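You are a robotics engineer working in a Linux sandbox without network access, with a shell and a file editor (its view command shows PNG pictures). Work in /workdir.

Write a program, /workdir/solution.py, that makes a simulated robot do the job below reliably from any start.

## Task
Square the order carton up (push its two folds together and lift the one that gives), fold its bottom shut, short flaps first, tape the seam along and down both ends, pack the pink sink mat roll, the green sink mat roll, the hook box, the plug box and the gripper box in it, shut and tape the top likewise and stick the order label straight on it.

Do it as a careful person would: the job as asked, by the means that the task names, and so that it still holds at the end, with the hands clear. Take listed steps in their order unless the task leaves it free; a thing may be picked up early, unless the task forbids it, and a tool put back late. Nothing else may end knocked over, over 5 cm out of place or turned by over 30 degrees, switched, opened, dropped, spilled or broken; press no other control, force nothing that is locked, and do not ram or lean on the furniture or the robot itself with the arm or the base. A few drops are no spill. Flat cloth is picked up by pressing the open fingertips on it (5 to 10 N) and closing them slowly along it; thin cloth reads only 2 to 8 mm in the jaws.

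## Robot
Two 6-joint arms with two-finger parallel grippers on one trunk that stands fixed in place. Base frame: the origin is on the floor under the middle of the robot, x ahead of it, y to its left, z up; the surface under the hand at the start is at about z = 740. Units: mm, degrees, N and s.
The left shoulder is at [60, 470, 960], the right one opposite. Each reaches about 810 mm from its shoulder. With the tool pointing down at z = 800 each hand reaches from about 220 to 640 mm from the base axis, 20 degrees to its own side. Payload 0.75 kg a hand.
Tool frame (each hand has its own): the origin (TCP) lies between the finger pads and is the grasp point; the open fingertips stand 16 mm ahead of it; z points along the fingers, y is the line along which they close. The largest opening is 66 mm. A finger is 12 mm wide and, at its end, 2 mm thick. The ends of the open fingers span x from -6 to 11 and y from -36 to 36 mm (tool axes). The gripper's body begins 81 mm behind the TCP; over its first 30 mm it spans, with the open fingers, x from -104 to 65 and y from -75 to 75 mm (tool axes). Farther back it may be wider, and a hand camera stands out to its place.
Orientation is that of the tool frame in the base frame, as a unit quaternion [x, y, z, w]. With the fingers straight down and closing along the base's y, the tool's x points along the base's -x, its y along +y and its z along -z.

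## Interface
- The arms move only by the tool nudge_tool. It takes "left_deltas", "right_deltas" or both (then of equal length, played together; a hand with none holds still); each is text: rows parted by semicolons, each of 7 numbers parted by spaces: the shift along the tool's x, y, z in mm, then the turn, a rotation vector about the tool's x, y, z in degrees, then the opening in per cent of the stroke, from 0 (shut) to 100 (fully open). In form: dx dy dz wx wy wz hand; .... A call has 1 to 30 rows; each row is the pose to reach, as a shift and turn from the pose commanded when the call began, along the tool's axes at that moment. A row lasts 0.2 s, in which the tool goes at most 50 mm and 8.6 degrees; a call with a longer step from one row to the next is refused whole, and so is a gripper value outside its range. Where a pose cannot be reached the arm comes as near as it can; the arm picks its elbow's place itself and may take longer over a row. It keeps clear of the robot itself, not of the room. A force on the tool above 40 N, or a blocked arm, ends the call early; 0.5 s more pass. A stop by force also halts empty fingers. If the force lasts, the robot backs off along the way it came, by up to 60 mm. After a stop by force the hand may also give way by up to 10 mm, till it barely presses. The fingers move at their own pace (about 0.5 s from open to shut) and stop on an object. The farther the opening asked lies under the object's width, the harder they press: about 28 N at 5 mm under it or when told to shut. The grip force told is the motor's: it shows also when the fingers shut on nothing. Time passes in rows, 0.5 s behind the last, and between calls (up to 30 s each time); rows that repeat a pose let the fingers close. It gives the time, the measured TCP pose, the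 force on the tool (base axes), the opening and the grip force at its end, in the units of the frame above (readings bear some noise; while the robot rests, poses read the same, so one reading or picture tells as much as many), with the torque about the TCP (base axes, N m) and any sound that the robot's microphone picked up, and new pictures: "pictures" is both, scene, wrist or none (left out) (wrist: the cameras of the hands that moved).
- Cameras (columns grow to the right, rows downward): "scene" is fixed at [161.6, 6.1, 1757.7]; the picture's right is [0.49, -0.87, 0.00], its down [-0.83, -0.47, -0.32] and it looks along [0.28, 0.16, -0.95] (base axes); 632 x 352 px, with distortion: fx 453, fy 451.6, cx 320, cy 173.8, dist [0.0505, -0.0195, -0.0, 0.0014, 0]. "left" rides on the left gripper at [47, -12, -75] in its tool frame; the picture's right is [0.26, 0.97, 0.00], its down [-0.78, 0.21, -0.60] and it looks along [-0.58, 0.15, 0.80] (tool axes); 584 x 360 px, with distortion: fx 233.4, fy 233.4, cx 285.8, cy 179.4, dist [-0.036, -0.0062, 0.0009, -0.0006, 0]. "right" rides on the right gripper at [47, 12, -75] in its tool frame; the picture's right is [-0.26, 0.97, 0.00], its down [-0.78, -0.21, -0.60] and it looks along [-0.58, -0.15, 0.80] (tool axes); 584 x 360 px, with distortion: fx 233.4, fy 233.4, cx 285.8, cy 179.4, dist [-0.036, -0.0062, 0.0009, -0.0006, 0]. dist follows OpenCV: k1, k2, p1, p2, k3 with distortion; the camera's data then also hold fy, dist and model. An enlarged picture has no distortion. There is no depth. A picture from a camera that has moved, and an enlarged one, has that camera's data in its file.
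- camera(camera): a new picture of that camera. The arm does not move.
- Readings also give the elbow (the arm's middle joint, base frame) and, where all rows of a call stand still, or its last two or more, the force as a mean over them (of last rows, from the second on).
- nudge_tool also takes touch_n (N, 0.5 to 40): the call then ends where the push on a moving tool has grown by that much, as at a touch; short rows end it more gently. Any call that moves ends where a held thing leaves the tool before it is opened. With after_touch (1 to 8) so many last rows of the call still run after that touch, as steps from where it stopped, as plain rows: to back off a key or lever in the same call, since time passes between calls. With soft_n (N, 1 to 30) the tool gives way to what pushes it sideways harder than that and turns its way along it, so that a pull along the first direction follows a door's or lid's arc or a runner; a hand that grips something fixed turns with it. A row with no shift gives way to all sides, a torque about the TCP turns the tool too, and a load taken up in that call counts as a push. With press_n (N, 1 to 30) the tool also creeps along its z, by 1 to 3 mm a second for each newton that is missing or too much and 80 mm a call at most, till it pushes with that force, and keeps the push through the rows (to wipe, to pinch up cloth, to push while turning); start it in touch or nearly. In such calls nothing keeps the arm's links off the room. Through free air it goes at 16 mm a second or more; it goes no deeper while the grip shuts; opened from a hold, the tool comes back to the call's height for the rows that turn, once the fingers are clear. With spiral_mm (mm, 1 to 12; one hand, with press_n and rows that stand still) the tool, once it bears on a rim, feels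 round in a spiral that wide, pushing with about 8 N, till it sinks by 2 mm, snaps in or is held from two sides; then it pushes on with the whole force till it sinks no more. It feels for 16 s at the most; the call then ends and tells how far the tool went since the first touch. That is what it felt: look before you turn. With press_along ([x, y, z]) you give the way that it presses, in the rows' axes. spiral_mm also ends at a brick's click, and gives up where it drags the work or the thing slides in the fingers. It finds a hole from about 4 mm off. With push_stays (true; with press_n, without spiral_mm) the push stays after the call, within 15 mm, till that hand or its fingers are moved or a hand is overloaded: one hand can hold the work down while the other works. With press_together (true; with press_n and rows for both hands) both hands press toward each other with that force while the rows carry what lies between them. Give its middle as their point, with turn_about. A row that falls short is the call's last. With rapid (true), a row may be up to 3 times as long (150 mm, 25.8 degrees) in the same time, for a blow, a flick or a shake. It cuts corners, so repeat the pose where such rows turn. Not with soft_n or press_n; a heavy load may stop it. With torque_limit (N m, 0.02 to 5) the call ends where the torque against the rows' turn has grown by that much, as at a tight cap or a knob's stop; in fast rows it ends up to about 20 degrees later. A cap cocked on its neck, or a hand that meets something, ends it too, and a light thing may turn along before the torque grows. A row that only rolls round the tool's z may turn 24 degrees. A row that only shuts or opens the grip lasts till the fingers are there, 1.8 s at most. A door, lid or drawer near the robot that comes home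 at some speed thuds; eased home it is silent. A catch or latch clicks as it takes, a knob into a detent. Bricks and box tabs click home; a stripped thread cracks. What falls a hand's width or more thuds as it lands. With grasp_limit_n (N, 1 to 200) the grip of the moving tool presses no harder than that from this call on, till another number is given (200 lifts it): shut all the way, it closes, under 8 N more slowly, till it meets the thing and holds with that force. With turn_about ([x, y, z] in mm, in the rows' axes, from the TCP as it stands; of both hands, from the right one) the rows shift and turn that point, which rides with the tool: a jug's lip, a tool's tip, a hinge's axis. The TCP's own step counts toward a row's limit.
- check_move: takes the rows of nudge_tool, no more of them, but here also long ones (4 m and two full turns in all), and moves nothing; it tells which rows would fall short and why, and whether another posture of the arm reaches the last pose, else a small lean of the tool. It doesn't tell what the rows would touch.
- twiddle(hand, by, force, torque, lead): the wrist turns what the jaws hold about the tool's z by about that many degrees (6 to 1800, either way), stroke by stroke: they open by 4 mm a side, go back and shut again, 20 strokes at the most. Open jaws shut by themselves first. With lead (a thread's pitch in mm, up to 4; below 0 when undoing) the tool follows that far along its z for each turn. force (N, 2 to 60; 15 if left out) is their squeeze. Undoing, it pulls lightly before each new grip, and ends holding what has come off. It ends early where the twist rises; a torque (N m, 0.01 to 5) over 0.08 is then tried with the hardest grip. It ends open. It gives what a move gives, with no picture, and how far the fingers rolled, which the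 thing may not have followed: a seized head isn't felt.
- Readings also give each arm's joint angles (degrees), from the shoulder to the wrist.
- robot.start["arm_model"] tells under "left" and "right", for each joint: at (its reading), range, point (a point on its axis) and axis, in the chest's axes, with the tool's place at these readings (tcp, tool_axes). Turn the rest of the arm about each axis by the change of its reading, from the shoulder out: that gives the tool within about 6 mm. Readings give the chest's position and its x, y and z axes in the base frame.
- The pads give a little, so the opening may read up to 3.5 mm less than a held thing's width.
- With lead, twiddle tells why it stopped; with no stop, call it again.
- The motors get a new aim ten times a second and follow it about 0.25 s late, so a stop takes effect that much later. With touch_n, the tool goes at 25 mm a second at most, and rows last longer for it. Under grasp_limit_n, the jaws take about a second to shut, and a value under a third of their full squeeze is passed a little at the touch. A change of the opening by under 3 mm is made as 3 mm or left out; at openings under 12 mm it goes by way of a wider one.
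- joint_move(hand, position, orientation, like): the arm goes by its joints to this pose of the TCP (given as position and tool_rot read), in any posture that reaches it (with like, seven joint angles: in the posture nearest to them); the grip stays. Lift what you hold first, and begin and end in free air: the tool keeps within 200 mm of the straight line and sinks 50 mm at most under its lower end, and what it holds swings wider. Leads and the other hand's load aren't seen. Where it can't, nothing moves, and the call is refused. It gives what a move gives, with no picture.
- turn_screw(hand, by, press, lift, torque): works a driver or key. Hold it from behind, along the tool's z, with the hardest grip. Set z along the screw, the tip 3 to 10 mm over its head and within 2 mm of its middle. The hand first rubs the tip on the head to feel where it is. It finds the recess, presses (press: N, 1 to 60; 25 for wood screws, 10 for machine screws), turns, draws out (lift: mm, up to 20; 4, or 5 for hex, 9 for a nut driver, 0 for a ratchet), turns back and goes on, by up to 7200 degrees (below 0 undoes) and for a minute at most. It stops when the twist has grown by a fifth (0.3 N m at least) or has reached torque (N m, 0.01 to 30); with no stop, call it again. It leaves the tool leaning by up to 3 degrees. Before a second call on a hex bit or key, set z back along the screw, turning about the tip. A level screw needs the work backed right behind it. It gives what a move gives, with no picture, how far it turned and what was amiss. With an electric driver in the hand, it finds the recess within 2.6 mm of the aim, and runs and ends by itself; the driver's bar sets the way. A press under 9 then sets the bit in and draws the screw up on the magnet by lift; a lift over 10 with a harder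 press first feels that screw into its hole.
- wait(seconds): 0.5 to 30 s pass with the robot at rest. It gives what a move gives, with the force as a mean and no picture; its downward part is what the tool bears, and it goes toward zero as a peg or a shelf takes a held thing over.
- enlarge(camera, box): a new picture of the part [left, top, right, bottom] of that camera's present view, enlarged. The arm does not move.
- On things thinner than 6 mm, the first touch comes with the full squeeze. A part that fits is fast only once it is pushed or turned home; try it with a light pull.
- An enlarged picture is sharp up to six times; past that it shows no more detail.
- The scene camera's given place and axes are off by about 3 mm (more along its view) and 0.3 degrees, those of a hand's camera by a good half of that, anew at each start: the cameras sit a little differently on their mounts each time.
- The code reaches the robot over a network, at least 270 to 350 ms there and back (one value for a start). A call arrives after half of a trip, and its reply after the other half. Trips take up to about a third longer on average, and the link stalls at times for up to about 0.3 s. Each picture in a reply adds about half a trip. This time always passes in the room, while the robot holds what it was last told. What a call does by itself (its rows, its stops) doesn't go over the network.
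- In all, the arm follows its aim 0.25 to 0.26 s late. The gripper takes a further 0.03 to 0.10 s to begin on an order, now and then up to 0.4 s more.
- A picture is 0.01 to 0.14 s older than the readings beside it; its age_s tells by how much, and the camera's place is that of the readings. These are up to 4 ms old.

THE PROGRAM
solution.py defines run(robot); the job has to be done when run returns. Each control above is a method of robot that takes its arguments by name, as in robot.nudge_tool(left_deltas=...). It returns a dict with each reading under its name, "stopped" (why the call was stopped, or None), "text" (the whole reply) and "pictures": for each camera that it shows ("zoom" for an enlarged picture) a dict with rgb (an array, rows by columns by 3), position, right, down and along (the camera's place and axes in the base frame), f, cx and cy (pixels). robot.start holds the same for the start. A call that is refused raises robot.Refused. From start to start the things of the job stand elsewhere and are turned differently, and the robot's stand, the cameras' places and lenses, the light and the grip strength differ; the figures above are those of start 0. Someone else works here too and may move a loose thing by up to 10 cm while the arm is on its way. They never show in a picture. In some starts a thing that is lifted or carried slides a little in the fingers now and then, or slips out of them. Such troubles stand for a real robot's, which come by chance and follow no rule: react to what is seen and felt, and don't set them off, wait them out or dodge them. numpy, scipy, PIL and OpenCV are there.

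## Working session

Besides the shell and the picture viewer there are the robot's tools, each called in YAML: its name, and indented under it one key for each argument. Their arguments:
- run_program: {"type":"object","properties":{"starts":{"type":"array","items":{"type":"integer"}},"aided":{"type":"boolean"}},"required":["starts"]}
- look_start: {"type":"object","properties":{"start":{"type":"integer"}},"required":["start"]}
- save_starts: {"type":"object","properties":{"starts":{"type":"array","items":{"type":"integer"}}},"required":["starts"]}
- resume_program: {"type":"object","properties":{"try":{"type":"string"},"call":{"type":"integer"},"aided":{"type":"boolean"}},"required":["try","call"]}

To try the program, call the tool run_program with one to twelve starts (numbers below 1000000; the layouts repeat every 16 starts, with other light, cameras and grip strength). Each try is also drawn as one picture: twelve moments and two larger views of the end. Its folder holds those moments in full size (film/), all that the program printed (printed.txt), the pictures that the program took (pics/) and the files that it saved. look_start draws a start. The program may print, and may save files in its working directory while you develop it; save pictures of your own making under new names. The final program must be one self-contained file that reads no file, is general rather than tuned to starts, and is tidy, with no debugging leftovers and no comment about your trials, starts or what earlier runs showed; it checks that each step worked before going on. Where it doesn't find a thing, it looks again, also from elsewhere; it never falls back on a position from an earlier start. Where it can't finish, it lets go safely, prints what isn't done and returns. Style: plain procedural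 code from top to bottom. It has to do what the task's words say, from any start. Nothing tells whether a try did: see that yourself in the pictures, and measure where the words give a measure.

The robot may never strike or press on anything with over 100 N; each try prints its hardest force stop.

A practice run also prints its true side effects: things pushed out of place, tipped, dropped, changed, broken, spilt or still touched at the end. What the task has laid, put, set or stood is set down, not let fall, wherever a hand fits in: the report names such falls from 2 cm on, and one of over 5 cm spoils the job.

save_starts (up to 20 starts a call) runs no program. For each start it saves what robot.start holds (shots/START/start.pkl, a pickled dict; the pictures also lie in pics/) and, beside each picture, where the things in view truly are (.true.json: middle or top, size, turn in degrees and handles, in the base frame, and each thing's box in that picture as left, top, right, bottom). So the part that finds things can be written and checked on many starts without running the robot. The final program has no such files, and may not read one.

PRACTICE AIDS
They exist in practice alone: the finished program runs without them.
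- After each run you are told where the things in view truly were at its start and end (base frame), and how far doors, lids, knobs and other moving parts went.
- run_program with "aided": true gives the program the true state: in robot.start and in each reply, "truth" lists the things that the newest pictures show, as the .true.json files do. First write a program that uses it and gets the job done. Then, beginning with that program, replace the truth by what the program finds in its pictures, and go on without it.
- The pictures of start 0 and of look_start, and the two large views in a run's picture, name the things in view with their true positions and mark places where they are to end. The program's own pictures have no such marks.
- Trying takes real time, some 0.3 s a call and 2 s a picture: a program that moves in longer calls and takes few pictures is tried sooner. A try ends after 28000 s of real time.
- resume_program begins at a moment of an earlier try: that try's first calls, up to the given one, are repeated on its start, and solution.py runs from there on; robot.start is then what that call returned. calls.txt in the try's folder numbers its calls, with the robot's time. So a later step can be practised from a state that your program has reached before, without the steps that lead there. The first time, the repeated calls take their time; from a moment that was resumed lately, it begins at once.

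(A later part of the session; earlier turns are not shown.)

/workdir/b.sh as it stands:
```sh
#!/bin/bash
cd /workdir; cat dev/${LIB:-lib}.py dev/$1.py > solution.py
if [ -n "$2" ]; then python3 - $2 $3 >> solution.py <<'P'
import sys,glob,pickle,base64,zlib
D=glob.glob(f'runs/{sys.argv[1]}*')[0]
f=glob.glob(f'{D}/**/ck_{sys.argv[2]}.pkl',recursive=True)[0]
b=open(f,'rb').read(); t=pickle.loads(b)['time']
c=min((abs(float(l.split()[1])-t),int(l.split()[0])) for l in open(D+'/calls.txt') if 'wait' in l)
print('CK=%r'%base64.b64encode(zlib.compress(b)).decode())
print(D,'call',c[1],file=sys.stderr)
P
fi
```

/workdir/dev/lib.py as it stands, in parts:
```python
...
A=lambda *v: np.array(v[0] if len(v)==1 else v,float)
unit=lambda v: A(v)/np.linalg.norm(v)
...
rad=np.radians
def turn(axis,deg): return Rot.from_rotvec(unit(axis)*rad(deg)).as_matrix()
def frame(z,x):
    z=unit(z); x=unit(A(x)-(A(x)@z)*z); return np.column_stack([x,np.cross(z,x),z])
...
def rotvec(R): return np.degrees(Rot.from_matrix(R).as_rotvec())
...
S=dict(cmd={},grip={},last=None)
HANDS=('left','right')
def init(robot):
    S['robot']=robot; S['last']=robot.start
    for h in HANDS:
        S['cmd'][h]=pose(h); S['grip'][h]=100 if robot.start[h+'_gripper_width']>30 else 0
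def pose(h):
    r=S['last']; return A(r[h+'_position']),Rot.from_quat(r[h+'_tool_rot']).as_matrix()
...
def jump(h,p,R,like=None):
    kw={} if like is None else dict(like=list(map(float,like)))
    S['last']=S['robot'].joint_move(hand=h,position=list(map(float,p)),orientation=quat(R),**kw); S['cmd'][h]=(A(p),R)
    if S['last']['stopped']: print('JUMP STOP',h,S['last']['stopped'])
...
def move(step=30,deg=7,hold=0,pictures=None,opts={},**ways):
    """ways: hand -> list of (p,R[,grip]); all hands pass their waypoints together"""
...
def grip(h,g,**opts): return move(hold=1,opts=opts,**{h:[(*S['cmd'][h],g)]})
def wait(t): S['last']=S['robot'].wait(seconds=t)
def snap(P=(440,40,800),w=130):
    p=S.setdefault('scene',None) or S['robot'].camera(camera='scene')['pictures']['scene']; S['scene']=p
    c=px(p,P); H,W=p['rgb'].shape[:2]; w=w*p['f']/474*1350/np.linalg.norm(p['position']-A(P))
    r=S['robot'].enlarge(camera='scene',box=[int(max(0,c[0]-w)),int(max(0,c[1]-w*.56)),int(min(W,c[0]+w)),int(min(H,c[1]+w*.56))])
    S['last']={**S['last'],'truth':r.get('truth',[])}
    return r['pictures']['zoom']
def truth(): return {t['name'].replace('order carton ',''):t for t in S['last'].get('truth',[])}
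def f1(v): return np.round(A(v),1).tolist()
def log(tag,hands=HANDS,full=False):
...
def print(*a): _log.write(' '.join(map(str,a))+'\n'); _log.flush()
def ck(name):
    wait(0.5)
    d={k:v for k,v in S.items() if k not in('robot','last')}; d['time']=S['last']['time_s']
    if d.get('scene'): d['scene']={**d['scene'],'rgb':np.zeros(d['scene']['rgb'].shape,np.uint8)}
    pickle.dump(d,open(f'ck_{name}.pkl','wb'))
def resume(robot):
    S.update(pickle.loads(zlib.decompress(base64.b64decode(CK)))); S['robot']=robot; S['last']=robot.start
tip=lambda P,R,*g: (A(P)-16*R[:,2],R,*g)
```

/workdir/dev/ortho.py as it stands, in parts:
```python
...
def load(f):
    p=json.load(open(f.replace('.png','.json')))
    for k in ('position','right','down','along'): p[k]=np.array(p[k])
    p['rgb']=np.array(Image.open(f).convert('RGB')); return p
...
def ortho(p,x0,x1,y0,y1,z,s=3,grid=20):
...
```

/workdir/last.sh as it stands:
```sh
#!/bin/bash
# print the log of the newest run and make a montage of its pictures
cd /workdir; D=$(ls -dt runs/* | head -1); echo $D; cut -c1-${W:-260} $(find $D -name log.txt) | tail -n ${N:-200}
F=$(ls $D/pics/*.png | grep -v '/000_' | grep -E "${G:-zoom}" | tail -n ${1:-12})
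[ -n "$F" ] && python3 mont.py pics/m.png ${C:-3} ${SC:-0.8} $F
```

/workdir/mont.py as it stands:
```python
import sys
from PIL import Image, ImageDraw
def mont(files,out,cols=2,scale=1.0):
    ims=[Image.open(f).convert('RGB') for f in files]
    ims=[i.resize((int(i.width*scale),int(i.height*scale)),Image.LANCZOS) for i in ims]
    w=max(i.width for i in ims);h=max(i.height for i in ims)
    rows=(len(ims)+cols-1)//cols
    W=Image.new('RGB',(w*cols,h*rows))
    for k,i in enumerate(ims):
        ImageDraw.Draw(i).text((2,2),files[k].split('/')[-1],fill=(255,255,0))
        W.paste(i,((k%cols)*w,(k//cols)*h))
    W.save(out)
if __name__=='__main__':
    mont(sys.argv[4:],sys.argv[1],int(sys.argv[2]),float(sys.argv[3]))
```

run_program:
  starts: [15]
  aided: true

```text
start 15: the program ran to its end; ended at 23 s after 16 calls; force stops 0; side effects: order carton is still touched; order carton right is still touched; order carton back is still touched; order carton left is still touched; picture: runs/008_start15/film.png
truly, at the start (base frame, mm): sink mat roll middle [410.0, 310.0, 760.0], turned 0.0 degrees; order carton inside top [395.0, 120.0, 828.0], turned -90.0 degrees; sink mat roll middle [410.0, 385.0, 760.0], turned 0.0 degrees; hook box middle [345.0, -230.0, 757.0], turned 0.0 degrees; plug box middle [440.0, -230.0, 757.0], turned 0.0 degrees; gripper box middle [530.0, -230.0, 755.0], turned 0.0 degrees; order label middle [620.0, 330.0, 815.0], turned -90.0 degrees; order carton left bottom flap middle [350.0, 155.0, 749.0], turned to 0.0 degrees (shut 90.0, open 0.0); order carton back bottom flap middle [346.0, -50.0, 752.0], turned to 0.0 degrees (shut 90.0, open 0.0); order carton left wall middle [440.0, 155.0, 749.0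], turned to 2.0 degrees (shut 90.0, open 0.0); order carton front bottom flap middle [346.0, 120.0, 742.0], turned to 0.0 degrees (shut 90.0, open 0.0); order carton back wall middle [440.0, -50.0, 752.0], turned to 178.0 degrees (shut 90.0, open 0.0); order carton left top flap middle [530.0, 155.0, 749.0], turned to 0.0 degrees (shut 90.0, open 0.0); order carton back top flap middle [534.0, -50.0, 752.0], turned to 0.0 degrees (shut 90.0, open 0.0); order carton front top flap middle [534.0, 120.0, 742.0], turned to 0.0 degrees (shut 90.0, open 0.0); label feeder middle [646.0, 330.0, 777.0], turned -90.0 degrees
truly, at the end (base frame, mm): order carton middle [443.0, 122.0, 742.0], turned -91.0 degrees; sink mat roll middle [410.0, 310.0, 760.0], turned 0.0 degrees; order carton inside top [399.0, 123.0, 828.0], turned -91.0 degrees; sink mat roll middle [410.0, 385.0, 760.0], turned 0.0 degrees; hook box middle [345.0, -230.0, 757.0], turned 0.0 degrees; plug box middle [440.0, -230.0, 757.0], turned 0.0 degrees; gripper box middle [530.0, -230.0, 755.0], turned 0.0 degrees; order label middle [620.0, 330.0, 815.0], turned -90.0 degrees; order carton left wall middle [444.0, 159.0, 763.0], turned to 11.8 degrees (shut 90.0, open 0.0); order carton left bottom flap middle [354.0, 161.0, 763.0], turned to -0.0 degrees (shut 90.0, open 0.0); order carton right top flap middle [530.0, -83.0, 759.0], turned to -0.0 degrees (shut 90.0, open 0.0); order carton back wall middle [441.0, -45.0, 780.0], turned to 168.2 degrees (shut 90.0, open 0.0); order carton left top flap middle [534.0, 157.0, 763.0], turned to -0.0 degrees (shut 90.0, open 0.0); order carton right bottom flap middle [350.0, -80.0, 759.0], turned to -0.0 degrees (shut 90.0, open 0.0); order carton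 back top flap middle [534.0, -46.0, 780.0], turned to -0.0 degrees (shut 90.0, open 0.0); order carton front bottom flap middle [350.0, 123.0, 742.0], turned to 0.0 degrees (shut 90.0, open 0.0)
truly, parts that move: order carton left bottom flap turns from 90 (shut) to 0 (open) degrees: 0 at the start, 0 to 0 on the way, -0 at the end; order carton back bottom flap turns from 90 (shut) to 0 (open) degrees: 0 at the start, 0 to 0 on the way, -0 at the end; order carton left wall turns from 90 (shut) to 0 (open) degrees: 2 at the start, 2 to 11.8 on the way, 11.8 at the end; order carton front bottom flap turns from 90 (shut) to 0 (open) degrees: 0 at the start, 0 to 0 on the way, 0 at the end; order carton back wall turns from 90 (shut) to 0 (open) degrees: 178 at the start, 168.2 to 178 on the way, 168.2 at the end; order carton left top flap turns from 90 (shut) to 0 (open) degrees: 0 at the start, 0 to 0 on the way, -0 at the end; order carton back top flap turns from 90 (shut) to 0 (open) degrees: 0 at the start, 0 to 0 on the way, -0 at the end; order carton front top flap turns from 90 (shut) to 0 (open) degrees: 0 at the start, 0 to 0 on the way, 0 at the end
```

```bash
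cd /workdir; ./last.sh
```

```text
runs/008_start15
push t=8.2 | l p=[436, 256, 758] e=[-4, 13, -6] F=[-6, 7, 5] w=65.9 | r p=[438, -182, 757] e=[-2, -4, -6] F=[0, -2, 1] w=65.9 || babo=0 bato=0 bawa=178 frbo=0 frto=0 lebo=0 leto=0 lewa=2 in=[397, 121, 829],-90.0
z760 t=9.8 | l p=[437, 254, 758] e=[-3, 11, -6] F=[-3, 4, 5] w=65.9 | r p=[434, -183, 757] e=[-6, -8, -18] F=[2, 0, -3] w=65.9 || babo=0 bato=0 bawa=178 frbo=0 frto=0 lebo=0 leto=0 lewa=2 in=[397, 120, 829],-91.0
z770 t=11.5 | l p=[437, 254, 758] e=[-3, 11, -6] F=[-4, 5, 4] w=65.9 | r p=[434, -183, 766] e=[-6, -9, -19] F=[2, 0, -4] w=65.9 || babo=0 bato=0 bawa=178 frbo=0 frto=0 lebo=0 leto=0 lewa=2 in=[397, 121, 831],-91.0
z780 t=13.1 | l p=[437, 253, 758] e=[-3, 10, -6] F=[-5, 6, 4] w=65.9 | r p=[433, -183, 775] e=[-7, -10, -20] F=[1, -2, -4] w=65.9 || babo=0 bato=0 bawa=178 frbo=-0 frto=0 lebo=0 leto=0 lewa=2 in=[397, 123, 833],-91.0
z790 t=14.8 | l p=[437, 253, 758] e=[-3, 10, -6] F=[-3, 4, 4] w=65.9 | r p=[433, -183, 785] e=[-7, -10, -20] F=[0, -2, -3] w=65.9 || babo=0 bato=0 bawa=178 frbo=-0 frto=0 lebo=0 leto=0 lewa=2 in=[397, 125, 836],-91.0
y-160 t=17.2 | l p=[437, 253, 758] e=[-3, 15, -6] F=[-6, 8, 6] w=65.9 | r p=[436, -182, 788] e=[-4, -17, -17] F=[-2, -5, -2] w=65.9 || babo=0 bato=0 bawa=178 frbo=-0 frto=-0 lebo=0 leto=0 lewa=2 in=[398, 125, 837],-91.0
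y-150 t=18.6 | l p=[438, 253, 758] e=[-2, 16, -6] F=[-4, 8, 5] w=65.9 | r p=[443, -181, 792] e=[3, -25, -13] F=[-5, -11, 2] w=65.9 || babo=0 bato=0 bawa=178 frbo=-0 frto=-0 lebo=0 leto=0 lewa=2 in=[398, 128, 838],-91.0
y-140 t=20.0 | l p=[439, 254, 758] e=[-1, 17, -6] F=[-4, 8, 7] w=65.9 | r p=[447, -180, 791] e=[7, -34, -14] F=[-6, -16, 2] w=65.9 || babo=0 bato=0 bawa=178 frbo=-0 frto=-0 lebo=0 leto=0 lewa=2 in=[398, 128, 838],-91.0
y-130 t=21.5 | l p=[439, 256, 758] e=[-1, 18, -6] F=[-5, 11, 8] w=65.9 | r p=[452, -176, 790] e=[12, -41, -15] F=[-6, -19, 3] w=65.9 || babo=-0 bato=-0 bawa=168 frbo=0 frto=0 lebo=-0 leto=-0 lewa=12 in=[399, 122, 829],-91.0
```

```bash
cd /workdir; cat > dev/e1.py <<'E'
RL=lambda a: turn(X,-a)@frame(-Z,-Y)
RR=lambda a: turn(X,a)@frame(-Z,Y)
def run(robot):
    resume(robot)
    def at(th,push):
        s=np.clip((th-20)/30,0,1)*60
        P1=A(440,240-s,745); P3=P1+A(0,-240-174*np.cos(rad(th)),174*np.sin(rad(th)))
        d=unit(P1-P3)
        move(step=8,hold=1,right=[tip(P3+A(0,-6,-5)+d*push,RR(20))],left=[tip(P1+A(0,-5,3+np.clip(th-50,0,40)*.5),RL(10+np.clip(th-40,0,50)*.7))]); log(f'th{th}')
    for th in (20,30,40,50,60,70,80,90,100):
        at(th,20)
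        if th in (40,70,100): snap()
    ck('b')
    for th in (85,70,55,40,25): at(th,-5)
    snap()
    move(right=[(S['cmd']['right'][0]+A(0,-30,30),RR(20))]); wait(2);log('free'); wait(10); log('free')
E
./b.sh e1 008 a
```

```text
runs/008_start15 call 16
```

resume_program:
  try: "008_start15"
  call: 16
  aided: true

```text
start 15: the program ran to its end; ended at 69 s after 22 calls; force stops 0; side effects: none; picture: runs/009_start15/film.png
truly, at the start (base frame, mm): sink mat roll middle [410.0, 310.0, 760.0], turned 0.0 degrees; order carton inside top [395.0, 120.0, 828.0], turned -90.0 degrees; sink mat roll middle [410.0, 385.0, 760.0], turned 0.0 degrees; hook box middle [345.0, -230.0, 757.0], turned 0.0 degrees; plug box middle [440.0, -230.0, 757.0], turned 0.0 degrees; gripper box middle [530.0, -230.0, 755.0], turned 0.0 degrees; order label middle [620.0, 330.0, 815.0], turned -90.0 degrees; order carton left bottom flap middle [350.0, 155.0, 749.0], turned to 0.0 degrees (shut 90.0, open 0.0); order carton back bottom flap middle [346.0, -50.0, 752.0], turned to 0.0 degrees (shut 90.0, open 0.0); order carton left wall middle [440.0, 155.0, 749.0], turned to 2.0 degrees (shut 90.0, open 0.0); order carton front bottom flap middle [346.0, 120.0, 742.0], turned to 0.0 degrees (shut 90.0, open 0.0); order carton back wall middle [440.0, -50.0, 752.0], turned to 178.0 degrees (shut 90.0, open 0.0); order carton left top flap middle [530.0, 155.0, 749.0], turned to 0.0 degrees (shut 90.0, open 0.0); order carton back top flap middle [534.0, -50.0, 752.0], turned to 0.0 degrees (shut 90.0, open 0.0); order carton front top flap middle [534.0, 120.0, 742.0], turned to 0.0 degrees (shut 90.0, open 0.0); label feeder middle [646.0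, 330.0, 777.0], turned -90.0 degrees
truly, at the end (base frame, mm): order carton middle [441.0, 86.0, 742.0], turned -94.0 degrees; sink mat roll middle [410.0, 310.0, 760.0], turned 0.0 degrees; order carton inside top [397.0, 89.0, 828.0], turned -94.0 degrees; sink mat roll middle [410.0, 385.0, 760.0], turned 0.0 degrees; hook box middle [345.0, -230.0, 757.0], turned 0.0 degrees; plug box middle [440.0, -230.0, 757.0], turned 0.0 degrees; gripper box middle [530.0, -230.0, 755.0], turned 0.0 degrees; order label middle [620.0, 330.0, 815.0], turned -90.0 degrees; order carton left wall middle [445.0, 132.0, 786.0], turned to 28.2 degrees (shut 90.0, open 0.0); order carton left bottom flap middle [355.0, 138.0, 786.0], turned to 0.0 degrees (shut 90.0, open 0.0); order carton right wall middle [426.0, -110.0, 782.0], turned to 28.2 degrees (shut 90.0, open 0.0); order carton left top flap middle [534.0, 125.0, 786.0], turned to 0.0 degrees (shut 90.0, open 0.0); order carton right top flap middle [516.0, -116.0, 782.0], turned to -0.0 degrees (shut 90.0, open 0.0); order carton back wall middle [430.0, -63.0, 826.0], turned to 151.8 degrees (shut 90.0, open 0.0); order carton front bottom flap middle [348.0, 93.0, 743.0], turned to 1.2 degrees (shut 90.0, open 0.0); order carton right bottom flap middle [337.0, -103.0, 782.0], turned to -0.0 degrees (shut 90.0, open 0.0)
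truly, parts that move: order carton left bottom flap turns from 90 (shut) to 0 (open) degrees: 0 at the start, 0 to 0 on the way, 0 at the end; order carton back bottom flap turns from 90 (shut) to 0 (open) degrees: 0 at the start, 0 to 0 on the way, -0 at the end; order carton left wall turns from 90 (shut) to 0 (open) degrees: 2 at the start, 2 to 111.3 on the way, 28.2 at the end; order carton front bottom flap turns from 90 (shut) to 0 (open) degrees: 0 at the start, 0 to 1.2 on the way, 1.2 at the end; order carton back wall turns from 90 (shut) to 0 (open) degrees: 178 at the start, 68.7 to 178 on the way, 151.8 at the end; order carton left top flap turns from 90 (shut) to 0 (open) degrees: 0 at the start, 0 to 0 on the way, 0 at the end; order carton back top flap turns from 90 (shut) to 0 (open) degrees: 0 at the start, 0 to 0 on the way, 0 at the end; order carton front top flap turns from 90 (shut) to 0 (open) degrees: 0 at the start, 0 to 0 on the way, 0 at the end
```

```bash
cd /workdir; C=2 ./last.sh
```

```text
runs/009_start15
th20 t=24.9 | l p=[440, 256, 758] e=[0, 18, -6] F=[-5, 10, 8] w=65.9 | r p=[446, -176, 792] e=[6, -21, -20] F=[7, -4, -3] w=65.9 || babo=-0 bato=-0 bawa=169 frbo=0 frto=0 lebo=-0 leto=-0 lewa=11 in=[397, 124, 830],-92.0
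th30 t=26.8 | l p=[443, 253, 758] e=[3, 35, -6] F=[-13, 19, 13] w=65.1 | r p=[445, -179, 820] e=[5, -16, -18] F=[7, -2, -2] w=65.9 || babo=-0 bato=-0 bawa=169 frbo=0 frto=0 lebo=-0 leto=-0 lewa=11 in=[399, 126, 838],-93.0
th40 t=28.4 | l p=[451, 241, 758] e=[11, 44, -6] F=[-5, 18, 8] w=65.9 | r p=[444, -187, 841] e=[4, -22, -20] F=[3, -7, -1] w=65.9 || babo=-0 bato=-0 bawa=169 frbo=0 frto=0 lebo=-0 leto=-0 lewa=11 in=[406, 119, 843],-94.0
th50 t=30.5 | l p=[455, 229, 758] e=[15, 49, -5] F=[-5, 26, 24] w=65.9 | r p=[447, -189, 861] e=[7, -25, -20] F=[0, -7, -2] w=65.9 || bato=-0 bawa=157 frbo=0 lebo=-0 leto=-0 lewa=23 ribo=-0 rito=-0 in=[407, 103, 841],-94.0
th60 t=32.4 | l p=[456, 217, 760] e=[16, 36, -8] F=[3, 17, 9] w=65.9 | r p=[449, -162, 887] e=[9, -21, -10] F=[-3, -10, 6] w=65.9 || bato=0 bawa=128 frbo=0 lebo=0 leto=0 lewa=52 ribo=-0 rito=-0 in=[406, 79, 830],-94.0
th70 t=34.2 | l p=[449, 210, 761] e=[9, 27, -11] F=[3, 11, 1] w=65.9 | r p=[454, -132, 911] e=[14, -19, 2] F=[-2, -10, 10] w=65.9 || bato=0 bawa=112 frbo=0 lebo=0 leto=0 lewa=68 ribo=-0 rito=-0 in=[402, 70, 831],-92.0
th80 t=36.5 | l p=[448, 204, 768] e=[8, 19, -8] F=[1, 9, 1] w=65.9 | r p=[453, -97, 924] e=[13, -12, 9] F=[-1, -7, 14] w=65.5 || bato=0 bawa=96 lebo=0 leto=0 lewa=84 ribo=-0 rito=-0 riwa=84 in=[400, 60, 835],-91.0
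th90 t=38.3 | l p=[446, 201, 772] e=[6, 15, -7] F=[0, 7, 0] w=65.9 | r p=[452, -62, 927] e=[12, -7, 10] F=[0, -3, 10] w=65.5 || bato=0 bawa=81 lebo=0 leto=0 lewa=99 ribo=-0 rito=-0 riwa=99 in=[398, 55, 839],-91.0
th100 t=40.1 | l p=[447, 201, 773] e=[7, 15, -6] F=[2, 6, 0] w=65.9 | r p=[450, -33, 922] e=[10, -7, 8] F=[-3, -7, 11] w=65.9 || bato=0 bawa=69 lebo=0 leto=0 lewa=111 ribo=-0 rito=-0 riwa=111 in=[396, 49, 840],-92.0
th85 t=44.9 | l p=[436, 194, 766] e=[-4, 9, -12] F=[-2, 4, -1] w=65.9 | r p=[443, -92, 926] e=[3, -1, -5] F=[6, 2, 7] w=65.9 || bato=0 bawa=91 lebo=0 leto=0 lewa=89 ribo=-0 rito=-0 riwa=89 in=[390, 51, 836],-91.0
th70 t=47.2 | l p=[435, 193, 760] e=[-5, 10, -12] F=[-3, 5, 4] w=65.5 | r p=[444, -140, 914] e=[4, -5, -7] F=[5, 0, 6] w=65.9 || bato=0 bawa=109 lebo=0 leto=0 lewa=71 ribo=-0 rito=-0 riwa=71 in=[392, 53, 833],-92.0
th55 t=49.4 | l p=[435, 191, 759] e=[-5, 10, -7] F=[-8, 8, 8] w=65.9 | r p=[443, -182, 890] e=[3, -7, -10] F=[5, 0, 4] w=65.9 || bato=0 bawa=126 lebo=0 leto=0 lewa=54 ribo=-0 rito=-0 riwa=54 in=[393, 53, 832],-92.0
th40 t=51.4 | l p=[435, 201, 759] e=[-5, 3, -5] F=[-4, 2, 3] w=65.9 | r p=[443, -197, 866] e=[3, -7, -3] F=[1, -2, 4] w=65.9 || bato=0 bawa=138 lebo=0 leto=0 lewa=42 ribo=-0 rito=-0 riwa=42 in=[395, 65, 830],-92.0
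th25 t=53.4 | l p=[436, 223, 758] e=[-4, -5, -5] F=[4, -4, 4] w=65.9 | r p=[445, -195, 826] e=[5, -11, -3] F=[1, -4, 4] w=65.9 || bato=0 bawa=152 lebo=0 leto=0 lewa=28 ribo=-0 rito=-0 riwa=28 in=[397, 88, 829],-92.0
free t=57.8 | l p=[436, 223, 758] e=[-4, -5, -5] F=[3, -5, 3] w=65.9 | r p=[436, -214, 845] e=[-4, 0, -14] F=[4, 2, -2] w=65.9 || bawa=152 frbo=1 lebo=0 leto=0 lewa=28 ribo=-0 rito=-0 in=[397, 89, 828],-94.0
free t=68.7 | l p=[436, 223, 759] e=[-4, -4, -5] F=[3, -4, 2] w=65.9 | r p=[435, -214, 846] e=[-5, 0, -13] F=[3, 2, -2] w=65.9 || bawa=152 frbo=1 lebo=0 leto=0 lewa=28 ribo=-0 rito=-0 in=[397, 89, 828],-94.0
```

View /workdir/pics/m.png

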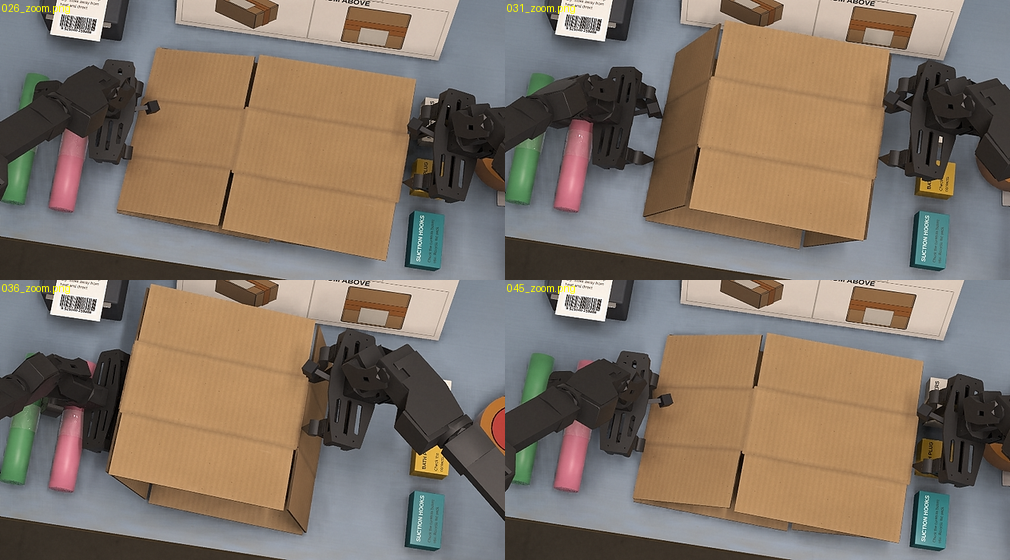

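```bash
cd /workdir
cat > dev/e1.py <<'E'
RL=lambda a: turn(X,-a)@frame(-Z,-Y)
RR=lambda a: turn(X,a)@frame(-Z,Y)
def run(robot):
    resume(robot)
    move(step=8,**{h:[(S['cmd'][h][0]-90*Y,S['cmd'][h][1])] for h in HANDS}); log('shift')
    def at(th,r,**k):
        P3=A(435,-150,745)+A(0,-r*np.cos(rad(th)),r*np.sin(rad(th)))
        move(step=8,hold=1,right=[tip(P3,RR(20))],**k); log(f'th{th}')
    at(115,150,left=[tip([440,90,765],RL(50))]); snap()
    at(125,145,left=[tip([440,130,765],RL(50))])
    at(135,145,left=[tip([440,220,800],RL(40))]); snap()
    at(150,145,left=[tip([440,300,860],RL(20))])
    at(170,145); snap()
    at(185,145); wait(2); log('w'); snap()
    for th in (165,150,135,120,105,90,75,60): at(th,150)
    wait(5); log('free'); snap()
    ck('c')
E
./b.sh e1 009 b
```

```text
runs/009_start15 call 29
```

resume_program:
  try: "009_start15"
  call: 29
  aided: true

```text
start 15: the program ran to its end; ended at 93 s after 23 calls; force stops 3, the hardest at 42 N; side effects: none; picture: runs/010_start15/film.png
truly, at the start (base frame, mm): sink mat roll middle [410.0, 310.0, 760.0], turned 0.0 degrees; order carton inside top [395.0, 120.0, 828.0], turned -90.0 degrees; sink mat roll middle [410.0, 385.0, 760.0], turned 0.0 degrees; hook box middle [345.0, -230.0, 757.0], turned 0.0 degrees; plug box middle [440.0, -230.0, 757.0], turned 0.0 degrees; gripper box middle [530.0, -230.0, 755.0], turned 0.0 degrees; order label middle [620.0, 330.0, 815.0], turned -90.0 degrees; order carton left bottom flap middle [350.0, 155.0, 749.0], turned to 0.0 degrees (shut 90.0, open 0.0); order carton back bottom flap middle [346.0, -50.0, 752.0], turned to 0.0 degrees (shut 90.0, open 0.0); order carton left wall middle [440.0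, 155.0, 749.0], turned to 2.0 degrees (shut 90.0, open 0.0); order carton front bottom flap middle [346.0, 120.0, 742.0], turned to 0.0 degrees (shut 90.0, open 0.0); order carton back wall middle [440.0, -50.0, 752.0], turned to 178.0 degrees (shut 90.0, open 0.0); order carton left top flap middle [530.0, 155.0, 749.0], turned to 0.0 degrees (shut 90.0, open 0.0); order carton back top flap middle [534.0, -50.0, 752.0], turned to 0.0 degrees (shut 90.0, open 0.0); order carton front top flap middle [534.0, 120.0, 742.0], turned to 0.0 degrees (shut 90.0, open 0.0); label feeder middle [646.0, 330.0, 777.0], turned -90.0 degrees
truly, at the end (base frame, mm): order carton middle [455.0, 16.0, 742.0], turned -92.0 degrees; sink mat roll middle [413.0, 302.0, 760.0], turned 0.0 degrees; sink mat roll middle [410.0, 385.0, 760.0], turned 0.0 degrees; hook box middle [345.0, -230.0, 757.0], turned 0.0 degrees; plug box middle [440.0, -230.0, 757.0], turned 0.0 degrees; gripper box middle [530.0, -230.0, 755.0], turned 0.0 degrees; order label middle [620.0, 330.0, 815.0], turned -90.0 degrees; order carton right wall middle [452.0, -99.0, 829.0], turned to 93.9 degrees (shut 90.0, open 0.0); order carton right bottom flap middle [362.0, -96.0, 828.0], turned to -0.0 degrees (shut 90.0, open 0.0); order carton left wall middle [460.0, 144.0, 828.0], turned to 93.9 degrees (shut 90.0, open 0.0); order carton left bottom flap middle [370.0, 147.0, 828.0], turned to -0.0 degrees (shut 90.0, open 0.0); order carton right top flap middle [542.0, -102.0, 828.0], turned to 0.7 degrees (shut 90.0, open 0.0); red tape gun middle [458.0, -358.0, 769.0], turned 5.0 degrees; order carton left top flap middle [550.0, 141.0, 828.0], turned to -0.0 degrees (shut 90.0, open 0.0); label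 feeder middle [646.0, 330.0, 777.0], turned -90.0 degrees; stock tape roll middle [430.0, 530.0, 764.0], turned -90.0 degrees
truly, parts that move: order carton left bottom flap turns from 90 (shut) to 0 (open) degrees: 0 at the start, 0 to 0 on the way, -0 at the end; order carton back bottom flap turns from 90 (shut) to 0 (open) degrees: 0 at the start, 0 to 0 on the way, 0 at the end; order carton left wall turns from 90 (shut) to 0 (open) degrees: 2 at the start, 2 to 135 on the way, 93.9 at the end; order carton front bottom flap turns from 90 (shut) to 0 (open) degrees: 0 at the start, 0 to 1.2 on the way, 1.2 at the end; order carton back wall turns from 90 (shut) to 0 (open) degrees: 178 at the start, 45 to 178 on the way, 86.1 at the end; order carton left top flap turns from 90 (shut) to 0 (open) degrees: 0 at the start, 0 to 0 on the way, -0 at the end; order carton back top flap turns from 90 (shut) to 0 (open) degrees: 0 at the start, 0 to 0 on the way, 0 at the end; order carton front top flap turns from 90 (shut) to 0 (open) degrees: 0 at the start, 0 to 0.1 on the way, 0.1 at the end
```

```bash
cd /workdir; ./last.sh
```

```text
runs/010_start15
shift t=45.3 | l p=[440, 102, 778] e=[0, 6, -1] F=[-5, 4, 12] w=65.9 | r p=[440, -118, 900] e=[0, -2, -14] F=[5, 3, 1] w=65.9 || bato=0 bawa=48 frto=0 lebo=-0 leto=0 lewa=132 ribo=-0 rito=1 in=[382, -91, 846],-92.0
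th115 t=47.2 | l p=[444, 92, 793] e=[4, -10, 18] F=[-3, -2, 30] w=65.9 | r p=[446, -112, 901] e=[11, -20, 5] F=[-6, -14, 16] w=65.9 || bato=0 bawa=45 frto=0 lebo=-0 leto=0 lewa=135 ribo=-0 rito=1 in=[387, -91, 851],-91.0
th125 t=49.8 | l p=[443, 126, 798] e=[3, -17, 23] F=[-4, -4, 36] w=65.9 | r p=[450, -85, 901] e=[15, -13, 22] F=[-5, -11, 23] w=65.9 || bato=0 bawa=45 lebo=-0 leto=0 lewa=135 ribo=-0 rito=1 riwa=135 in=[392, -64, 851],-89.0
th135 t=53.2 | l p=[434, 230, 799] e=[-6, 0, -13] F=[5, -2, -3] w=65.9 | r p=[446, -62, 879] e=[11, -9, 17] F=[-6, -10, 19] w=65.9 || bato=0 bawa=45 lebo=-0 leto=-0 lewa=135 ribo=-0 rito=1 riwa=135 in=[389, -48, 828],-90.0
STOP stopped in row 14 (right hand): the force on the tool passed its limit at 40 N (the readings are from after the stop); the commanded pose is now the measured one
th150 t=57.5 | l p=[432, 306, 860] e=[0, 0, 0] F=[-2, 1, 0] w=65.9 | r p=[455, -35, 880] e=[0, 0, 0] F=[-1, -1, 2] w=65.9 || bato=0 bawa=45 frto=0 lebo=-0 lewa=135 ribo=-0 rito=1 riwa=135 in=[399, -19, 828],-91.0
STOP stopped in row 11 (right hand): the force on the tool passed its limit at 40 N (the readings are from after the stop); the commanded pose is now the measured one
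th170 t=60.5 | l p=[432, 306, 860] e=[0, 0, 0] F=[-2, 0, 0] w=65.9 | r p=[466, -13, 880] e=[0, 0, 0] F=[3, 4, 1] w=65.9 || bato=0 bawa=45 frto=0 lebo=-0 lewa=135 ribo=-0 rito=1 riwa=135 in=[410, 4, 828],-91.0
STOP stopped in row 12 (right hand): the force on the tool passed its limit at 42 N (the readings are from after the stop); the commanded pose is now the measured one
th185 t=64.2 | l p=[432, 306, 860] e=[0, 0, 0] F=[-1, 2, 1] w=65.9 | r p=[472, -5, 881] e=[0, 0, 0] F=[0, -1, 2] w=65.9 || bato=0 bawa=45 frto=0 lebo=-0 lewa=135 ribo=-0 rito=1 riwa=135 in=[416, 14, 828],-91.0
w t=67.0 | l p=[432, 306, 860] e=[0, 0, 0] F=[-1, 0, 0] w=65.9 | r p=[472, -5, 881] e=[0, 0, 0] F=[-1, -1, 1] w=65.9 || bato=0 bawa=45 frto=0 lebo=-0 lewa=135 ribo=-0 rito=1 riwa=135 in=[416, 14, 828],-91.0
th165 t=70.9 | l p=[432, 306, 860] e=[0, 0, 0] F=[0, 0, 0] w=65.9 | r p=[471, -4, 879] e=[36, 6, 81] F=[-7, -13, 36] w=65.1 || bato=0 bawa=45 frto=0 lebo=-0 lewa=135 ribo=-0 rito=1 riwa=135 in=[416, 14, 828],-91.0
th150 t=72.9 | l p=[432, 306, 860] e=[0, 0, 0] F=[-1, -1, 1] w=65.9 | r p=[452, -30, 852] e=[17, -4, 17] F=[5, 0, 8] w=65.5 || bawa=45 frbo=1 frto=0 lebo=-0 lewa=135 ribo=-0 rito=1 riwa=135 in=[414, 14, 829],-91.0
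th135 t=75.0 | l p=[432, 306, 860] e=[0, 0, 0] F=[-1, 0, 0] w=65.9 | r p=[434, -48, 858] e=[-1, 2, -8] F=[6, 6, -2] w=65.9 || bawa=54 frbo=1 frto=0 lebo=-0 lewa=126 ribo=-0 rito=1 riwa=126 in=[411, 18, 828],-92.0
th120 t=77.0 | l p=[432, 306, 860] e=[0, 0, 0] F=[-1, 0, 0] w=65.9 | r p=[434, -78, 882] e=[-1, 2, -7] F=[6, 5, -2] w=65.9 || babo=0 bawa=72 frbo=1 lebo=-0 lewa=108 ribo=-0 rito=1 riwa=108 in=[411, 18, 828],-92.0
th105 t=79.1 | l p=[432, 306, 860] e=[0, 0, 0] F=[0, 0, 0] w=65.9 | r p=[433, -114, 899] e=[-2, 3, -6] F=[5, 5, -1] w=65.9 || babo=0 bato=0 bawa=86 lebo=-0 lewa=94 ribo=-0 rito=1 riwa=94 in=[411, 18, 828],-92.0
th90 t=81.2 | l p=[432, 306, 860] e=[0, 0, 0] F=[0, 0, 0] w=65.9 | r p=[433, -152, 905] e=[-2, 3, -5] F=[4, 4, 0] w=65.9 || babo=0 bawa=86 lebo=-0 leto=-0 lewa=94 ribo=-0 rito=1 riwa=94 in=[411, 18, 828],-92.0
th75 t=83.3 | l p=[432, 306, 860] e=[0, 0, 0] F=[0, -1, 0] w=65.9 | r p=[433, -191, 900] e=[-2, 3, -5] F=[5, 2, 0] w=65.9 || bawa=86 lebo=-0 leto=-0 lewa=94 ribo=-0 rito=1 riwa=94 in=[411, 18, 828],-92.0
th60 t=85.3 | l p=[432, 306, 860] e=[0, 0, 0] F=[0, 0, 0] w=65.9 | r p=[433, -227, 887] e=[-2, 4, -3] F=[5, 3, -2] w=65.9 || lebo=-0 leto=-0 lewa=94 ribo=-0 rito=1 riwa=94 in=[411, 18, 828],-92.0
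free t=91.1 | l p=[432, 306, 860] e=[0, 0, 0] F=[0, 0, 0] w=65.9 | r p=[432, -227, 887] e=[-2, 3, -3] F=[4, 2, -1] w=65.9 || lebo=-0 leto=-0 lewa=94 ribo=-0 rito=1 riwa=94 in=[411, 18, 828],-92.0
```

View /workdir/pics/m.png

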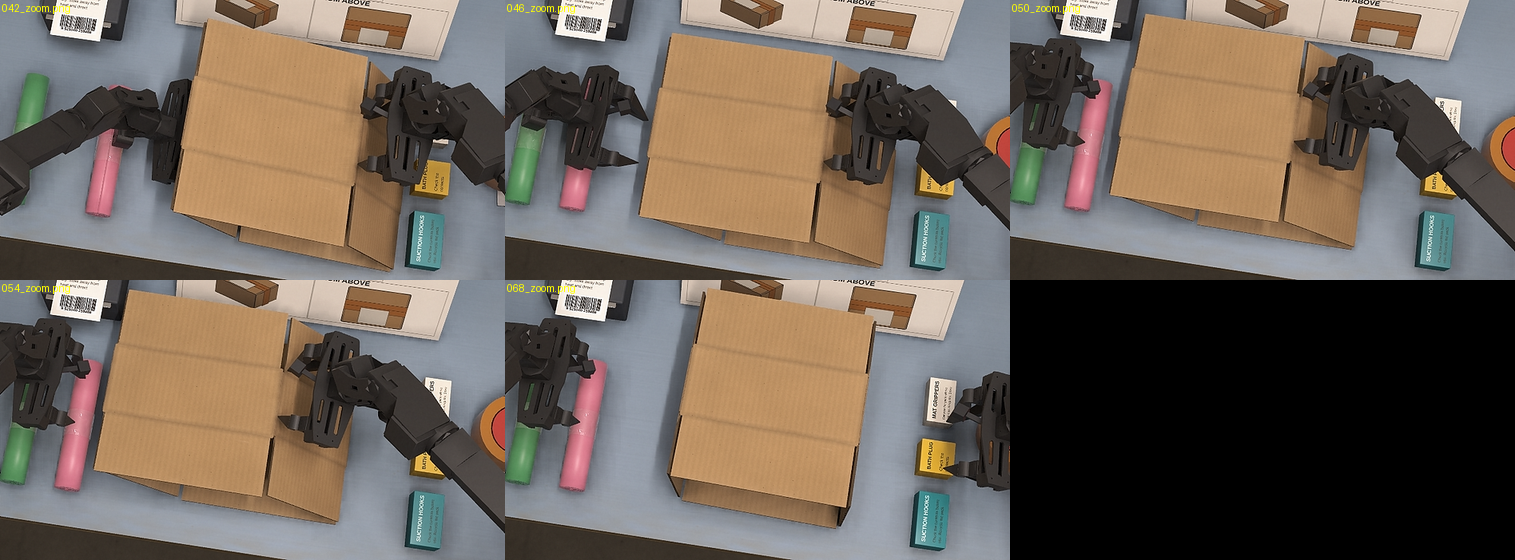

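```bash
cd /workdir
cat > dev/kin.py <<'E'
LIMITS=np.array([[-175,175],[-104,70],[2,178],[-175,175],[-105,126],[-175,175]],float)
def ik(h,p,R,flip=False):
    """joint readings (6) for a TCP pose, None if the wrist is out of reach"""
    s=1 if h=='left' else -1
    w=A(p)-199.7*R[:,2]-A(60,470*s,960)
    az=np.arctan2(w[1],w[0]); r=np.hypot(w[0],w[1]); d=np.linalg.norm(w)
    if d>605: return None
    up=np.arctan2(r,w[2])-np.arccos((305.9**2+d*d-300**2)/(2*305.9*d))
    fo=np.arctan2(r-305.9*np.sin(up),w[2]-305.9*np.cos(up))
    q2=np.degrees(up)-11.22; q4=np.degrees(fo)-q2
    F=turn(Z,np.degrees(az))@turn(Y,np.degrees(fo))
    a,b,c=Rot.from_matrix(F.T@R).as_euler('ZYZ',degrees=True)
    if flip: a,b,c=a+180,-b,c+180
    wrap=lambda v:(v+180)%360-180
    return A(-s*np.degrees(az),q2,q4,-s*wrap(a),b,-s*wrap(c))
def margin(q): return -999 if q is None else min((q-LIMITS[:,0]).min(),(LIMITS[:,1]-q).min())
E
cat > /tmp/a.py <<'E'
exec(open('dev/lib.py').read().split('import pickle')[0]); exec(open('dev/kin.py').read())
q=lambda v:Rot.from_quat(v).as_matrix()
print(ik('left',[436.4, 270.5, 759.3],q([-0.696, 0.697, -0.117, -0.126])),[19.2, 32.7, 0.0, 108.2, 32.2, 37.5, 83.5])
print(ik('right',[437.7, -194.3, 757.0],q([0.7, 0.703, 0.084, -0.094])),[30.7, 37.4, 0.0, 97.4, 20.1, 40.2, 105.6])
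print(ik('right',[397.0, 81.8, 991.0],q([0.713, 0.002, -0.004, -0.701])),[46.1, 39.1, 0.0, 83.4, 117.9, 52.3, 138.3])
np.set_printoptions(precision=0,suppress=True)
for top in (841,927):
  for x,z,lean in ((532,top-50,-10),(532,top-50,0),(520,top+12,0),(400,top+12,20),(280,top+12,45),(268,top-50,60),(268,top-50,20)):
    G=turn(Y,-lean)@np.column_stack([-Z,X,-Y]); R=G@np.diag([-1,1,-1]); p=A(x,0,z)+G@A(-190,33,0)
    print(top,x,lean,p,ik('right',p,R))
E
python3 /tmp/a.py
python3 - <<'E'
import sys; sys.path.insert(0,'/workdir/dev')
from ortho import *
import pickle
for i in (5,7):
    p=pickle.load(open(f'/workdir/shots/{i}/start.pkl','rb'))['pictures']['scene']
    Image.fromarray(np.hstack([ortho(p,0,900,-700,700,740,.6,100),ortho(p,0,900,-700,700,833,.6,100)])).save(f'/workdir/pics/o{i}.png')
E
python3 mont.py pics/m.png 1 1 pics/o5.png pics/o7.png
```

```text
[ 19.18975883  32.73267756 108.23347555  32.14771444  37.50357424
  83.61109701] [19.2, 32.7, 0.0, 108.2, 32.2, 37.5, 83.5]
[ 30.68336601  37.48457601  97.35110267  20.14502989  40.16971368
 105.54135639] [30.7, 37.4, 0.0, 97.4, 20.1, 40.2, 105.6]
[ 46.11424595  39.09609376  83.34872618 117.82880635  52.24868615
 138.44697995] [46.1, 39.1, 0.0, 83.4, 117.9, 52.3, 138.3]
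841 532 -10 [597.   0. 972.] [27. 71. 25. 93. 63. 94.]
841 532 0 [565.   0. 981.] [28. 58. 49. 99. 63. 71.]
841 520 0 [ 553.    0. 1043.] [29. 50. 52. 97. 62. 76.]
841 400 20 [ 366.    0. 1043.] [ 41.  21. 104. 117.  57.  26.]
841 280 45 [ 169.    0. 1011.] [ 68.   9. 133. 153.  55. -29.]
841 268 60 [120.   0. 915.] [ 77.  27. 136. 167.  73. -56.]
841 268 20 [234.   0. 981.] [ 57.  18. 127. 142.  61.   1.]
927 532 -10 [ 597.    0. 1058.] None
927 532 0 [ 565.    0. 1067.] [28. 52. 43. 93. 62. 84.]
927 520 0 [ 553.    0. 1129.] [29. 48. 40. 89. 61. 93.]
927 400 20 [ 366.    0. 1129.] [ 41.  14.  98. 108.  52.  43.]
927 280 45 [ 169.    0. 1097.] [ 68.  -3. 127. 144.  39. -16.]
927 268 60 [ 120.    0. 1001.] [ 77.   9. 136. 165.  56. -51.]
927 268 20 [ 234.    0. 1067.] [ 57.   5. 123. 134.  49.  14.]
```

View /workdir/pics/m.png

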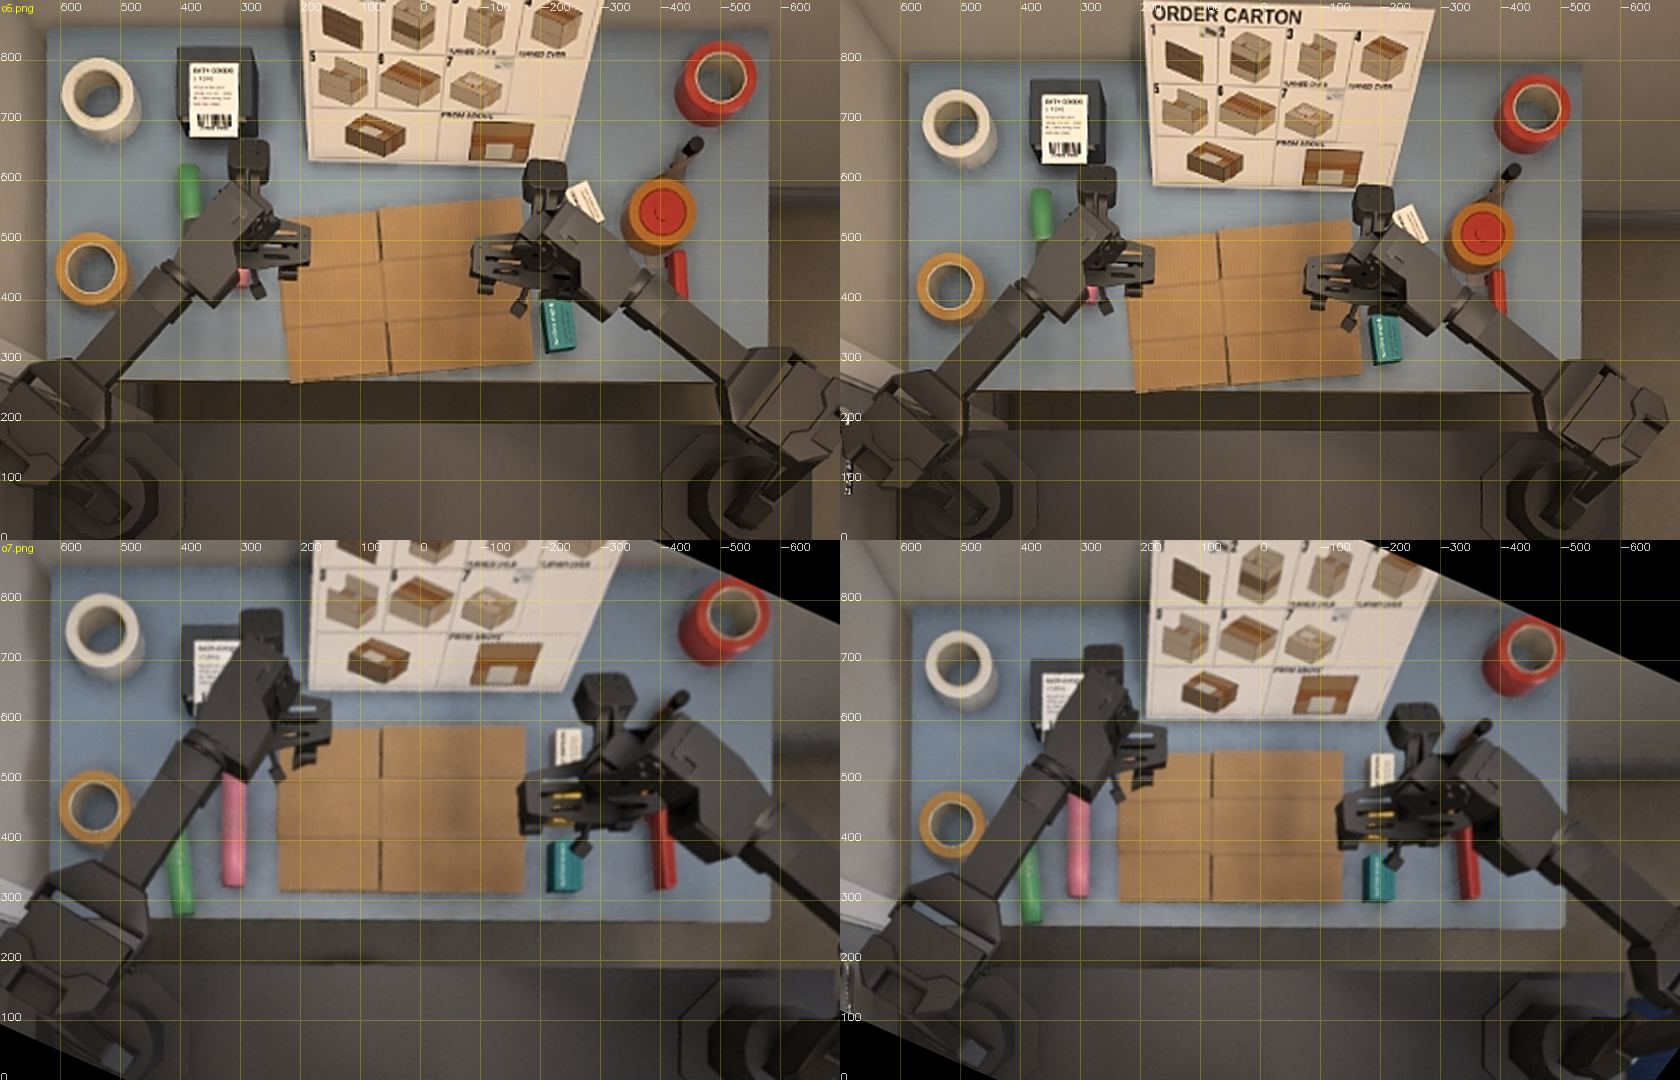

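```bash
cd /workdir; cat dev/kin.py >> dev/lib.py; cat >> dev/lib.py <<'E'
def jumpq(h,p,R,flip=False):
    q=ik(h,p,R,flip); jump(h,p,R,None if q is None else np.insert(q,2,0))
def gunlog(tag):
    t=truth().get('red tape gun'); p,R=pose('right')
    log(tag,['right'])
    print('     rot err',f1(rotvec(S['cmd']['right'][1].T@R)),'T',S['last']['right_wrist_torque'],{k:v for k,v in (t or {}).items() if k not in('name','box','size','foot_top_z')}, 'handle in tool',f1(R.T@(A(t['handles'][0])-p)) if t else '', 'centre',f1(R.T@(A(t['centre'])-p)) if t else '')
def hcam(h):
    r=S['robot'].camera(camera=h); S['last']={**S['last'],'truth':r.get('truth',[])}; return r['pictures'][h]
E
cat > dev/e2.py <<'E'
def gun(P,lean,g=0):
    G=turn(Y,-lean)@np.column_stack([-Z,X,-Y]); return A(P)+G@A(-190,33,4),G@np.diag([-1,1,-1]),g
def run(robot):
    init(robot)
    R=turn(Z,5)@np.diag([-1,1,-1]); P=A(409,-379.5,767)
    jumpq('left',[380,330,950],frame([0,-1,-.5],Z))
    jumpq('right',P+150*Z,R); move(right=[(P+40*Z,R,80)]); move(step=10,right=[(P,R)],hold=1); gunlog('at')
    grip('right',0); gunlog('grip'); print(S['last']['right_finger_force'])
    move(step=8,right=[(P+40*Z,R)],hold=1); snap([450,-350,800],90); gunlog('lift')
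    move(step=15,right=[(P+280*Z,R)],hold=1); snap([450,-350,1000],110); gunlog('lift')
    move(step=25,deg=5,right=[(P+280*Z,turn(Y,90)@turn(Z,-5)@R)],hold=1); snap([450,-350,1000],110); gunlog('hang')
    move(step=25,deg=5,right=[gun([500,-100,850],0)],hold=1); snap([450,-100,900],110); gunlog('up'); hcam('left')
    ck('g')
E
./b.sh e2
```

```text
(no output)
```

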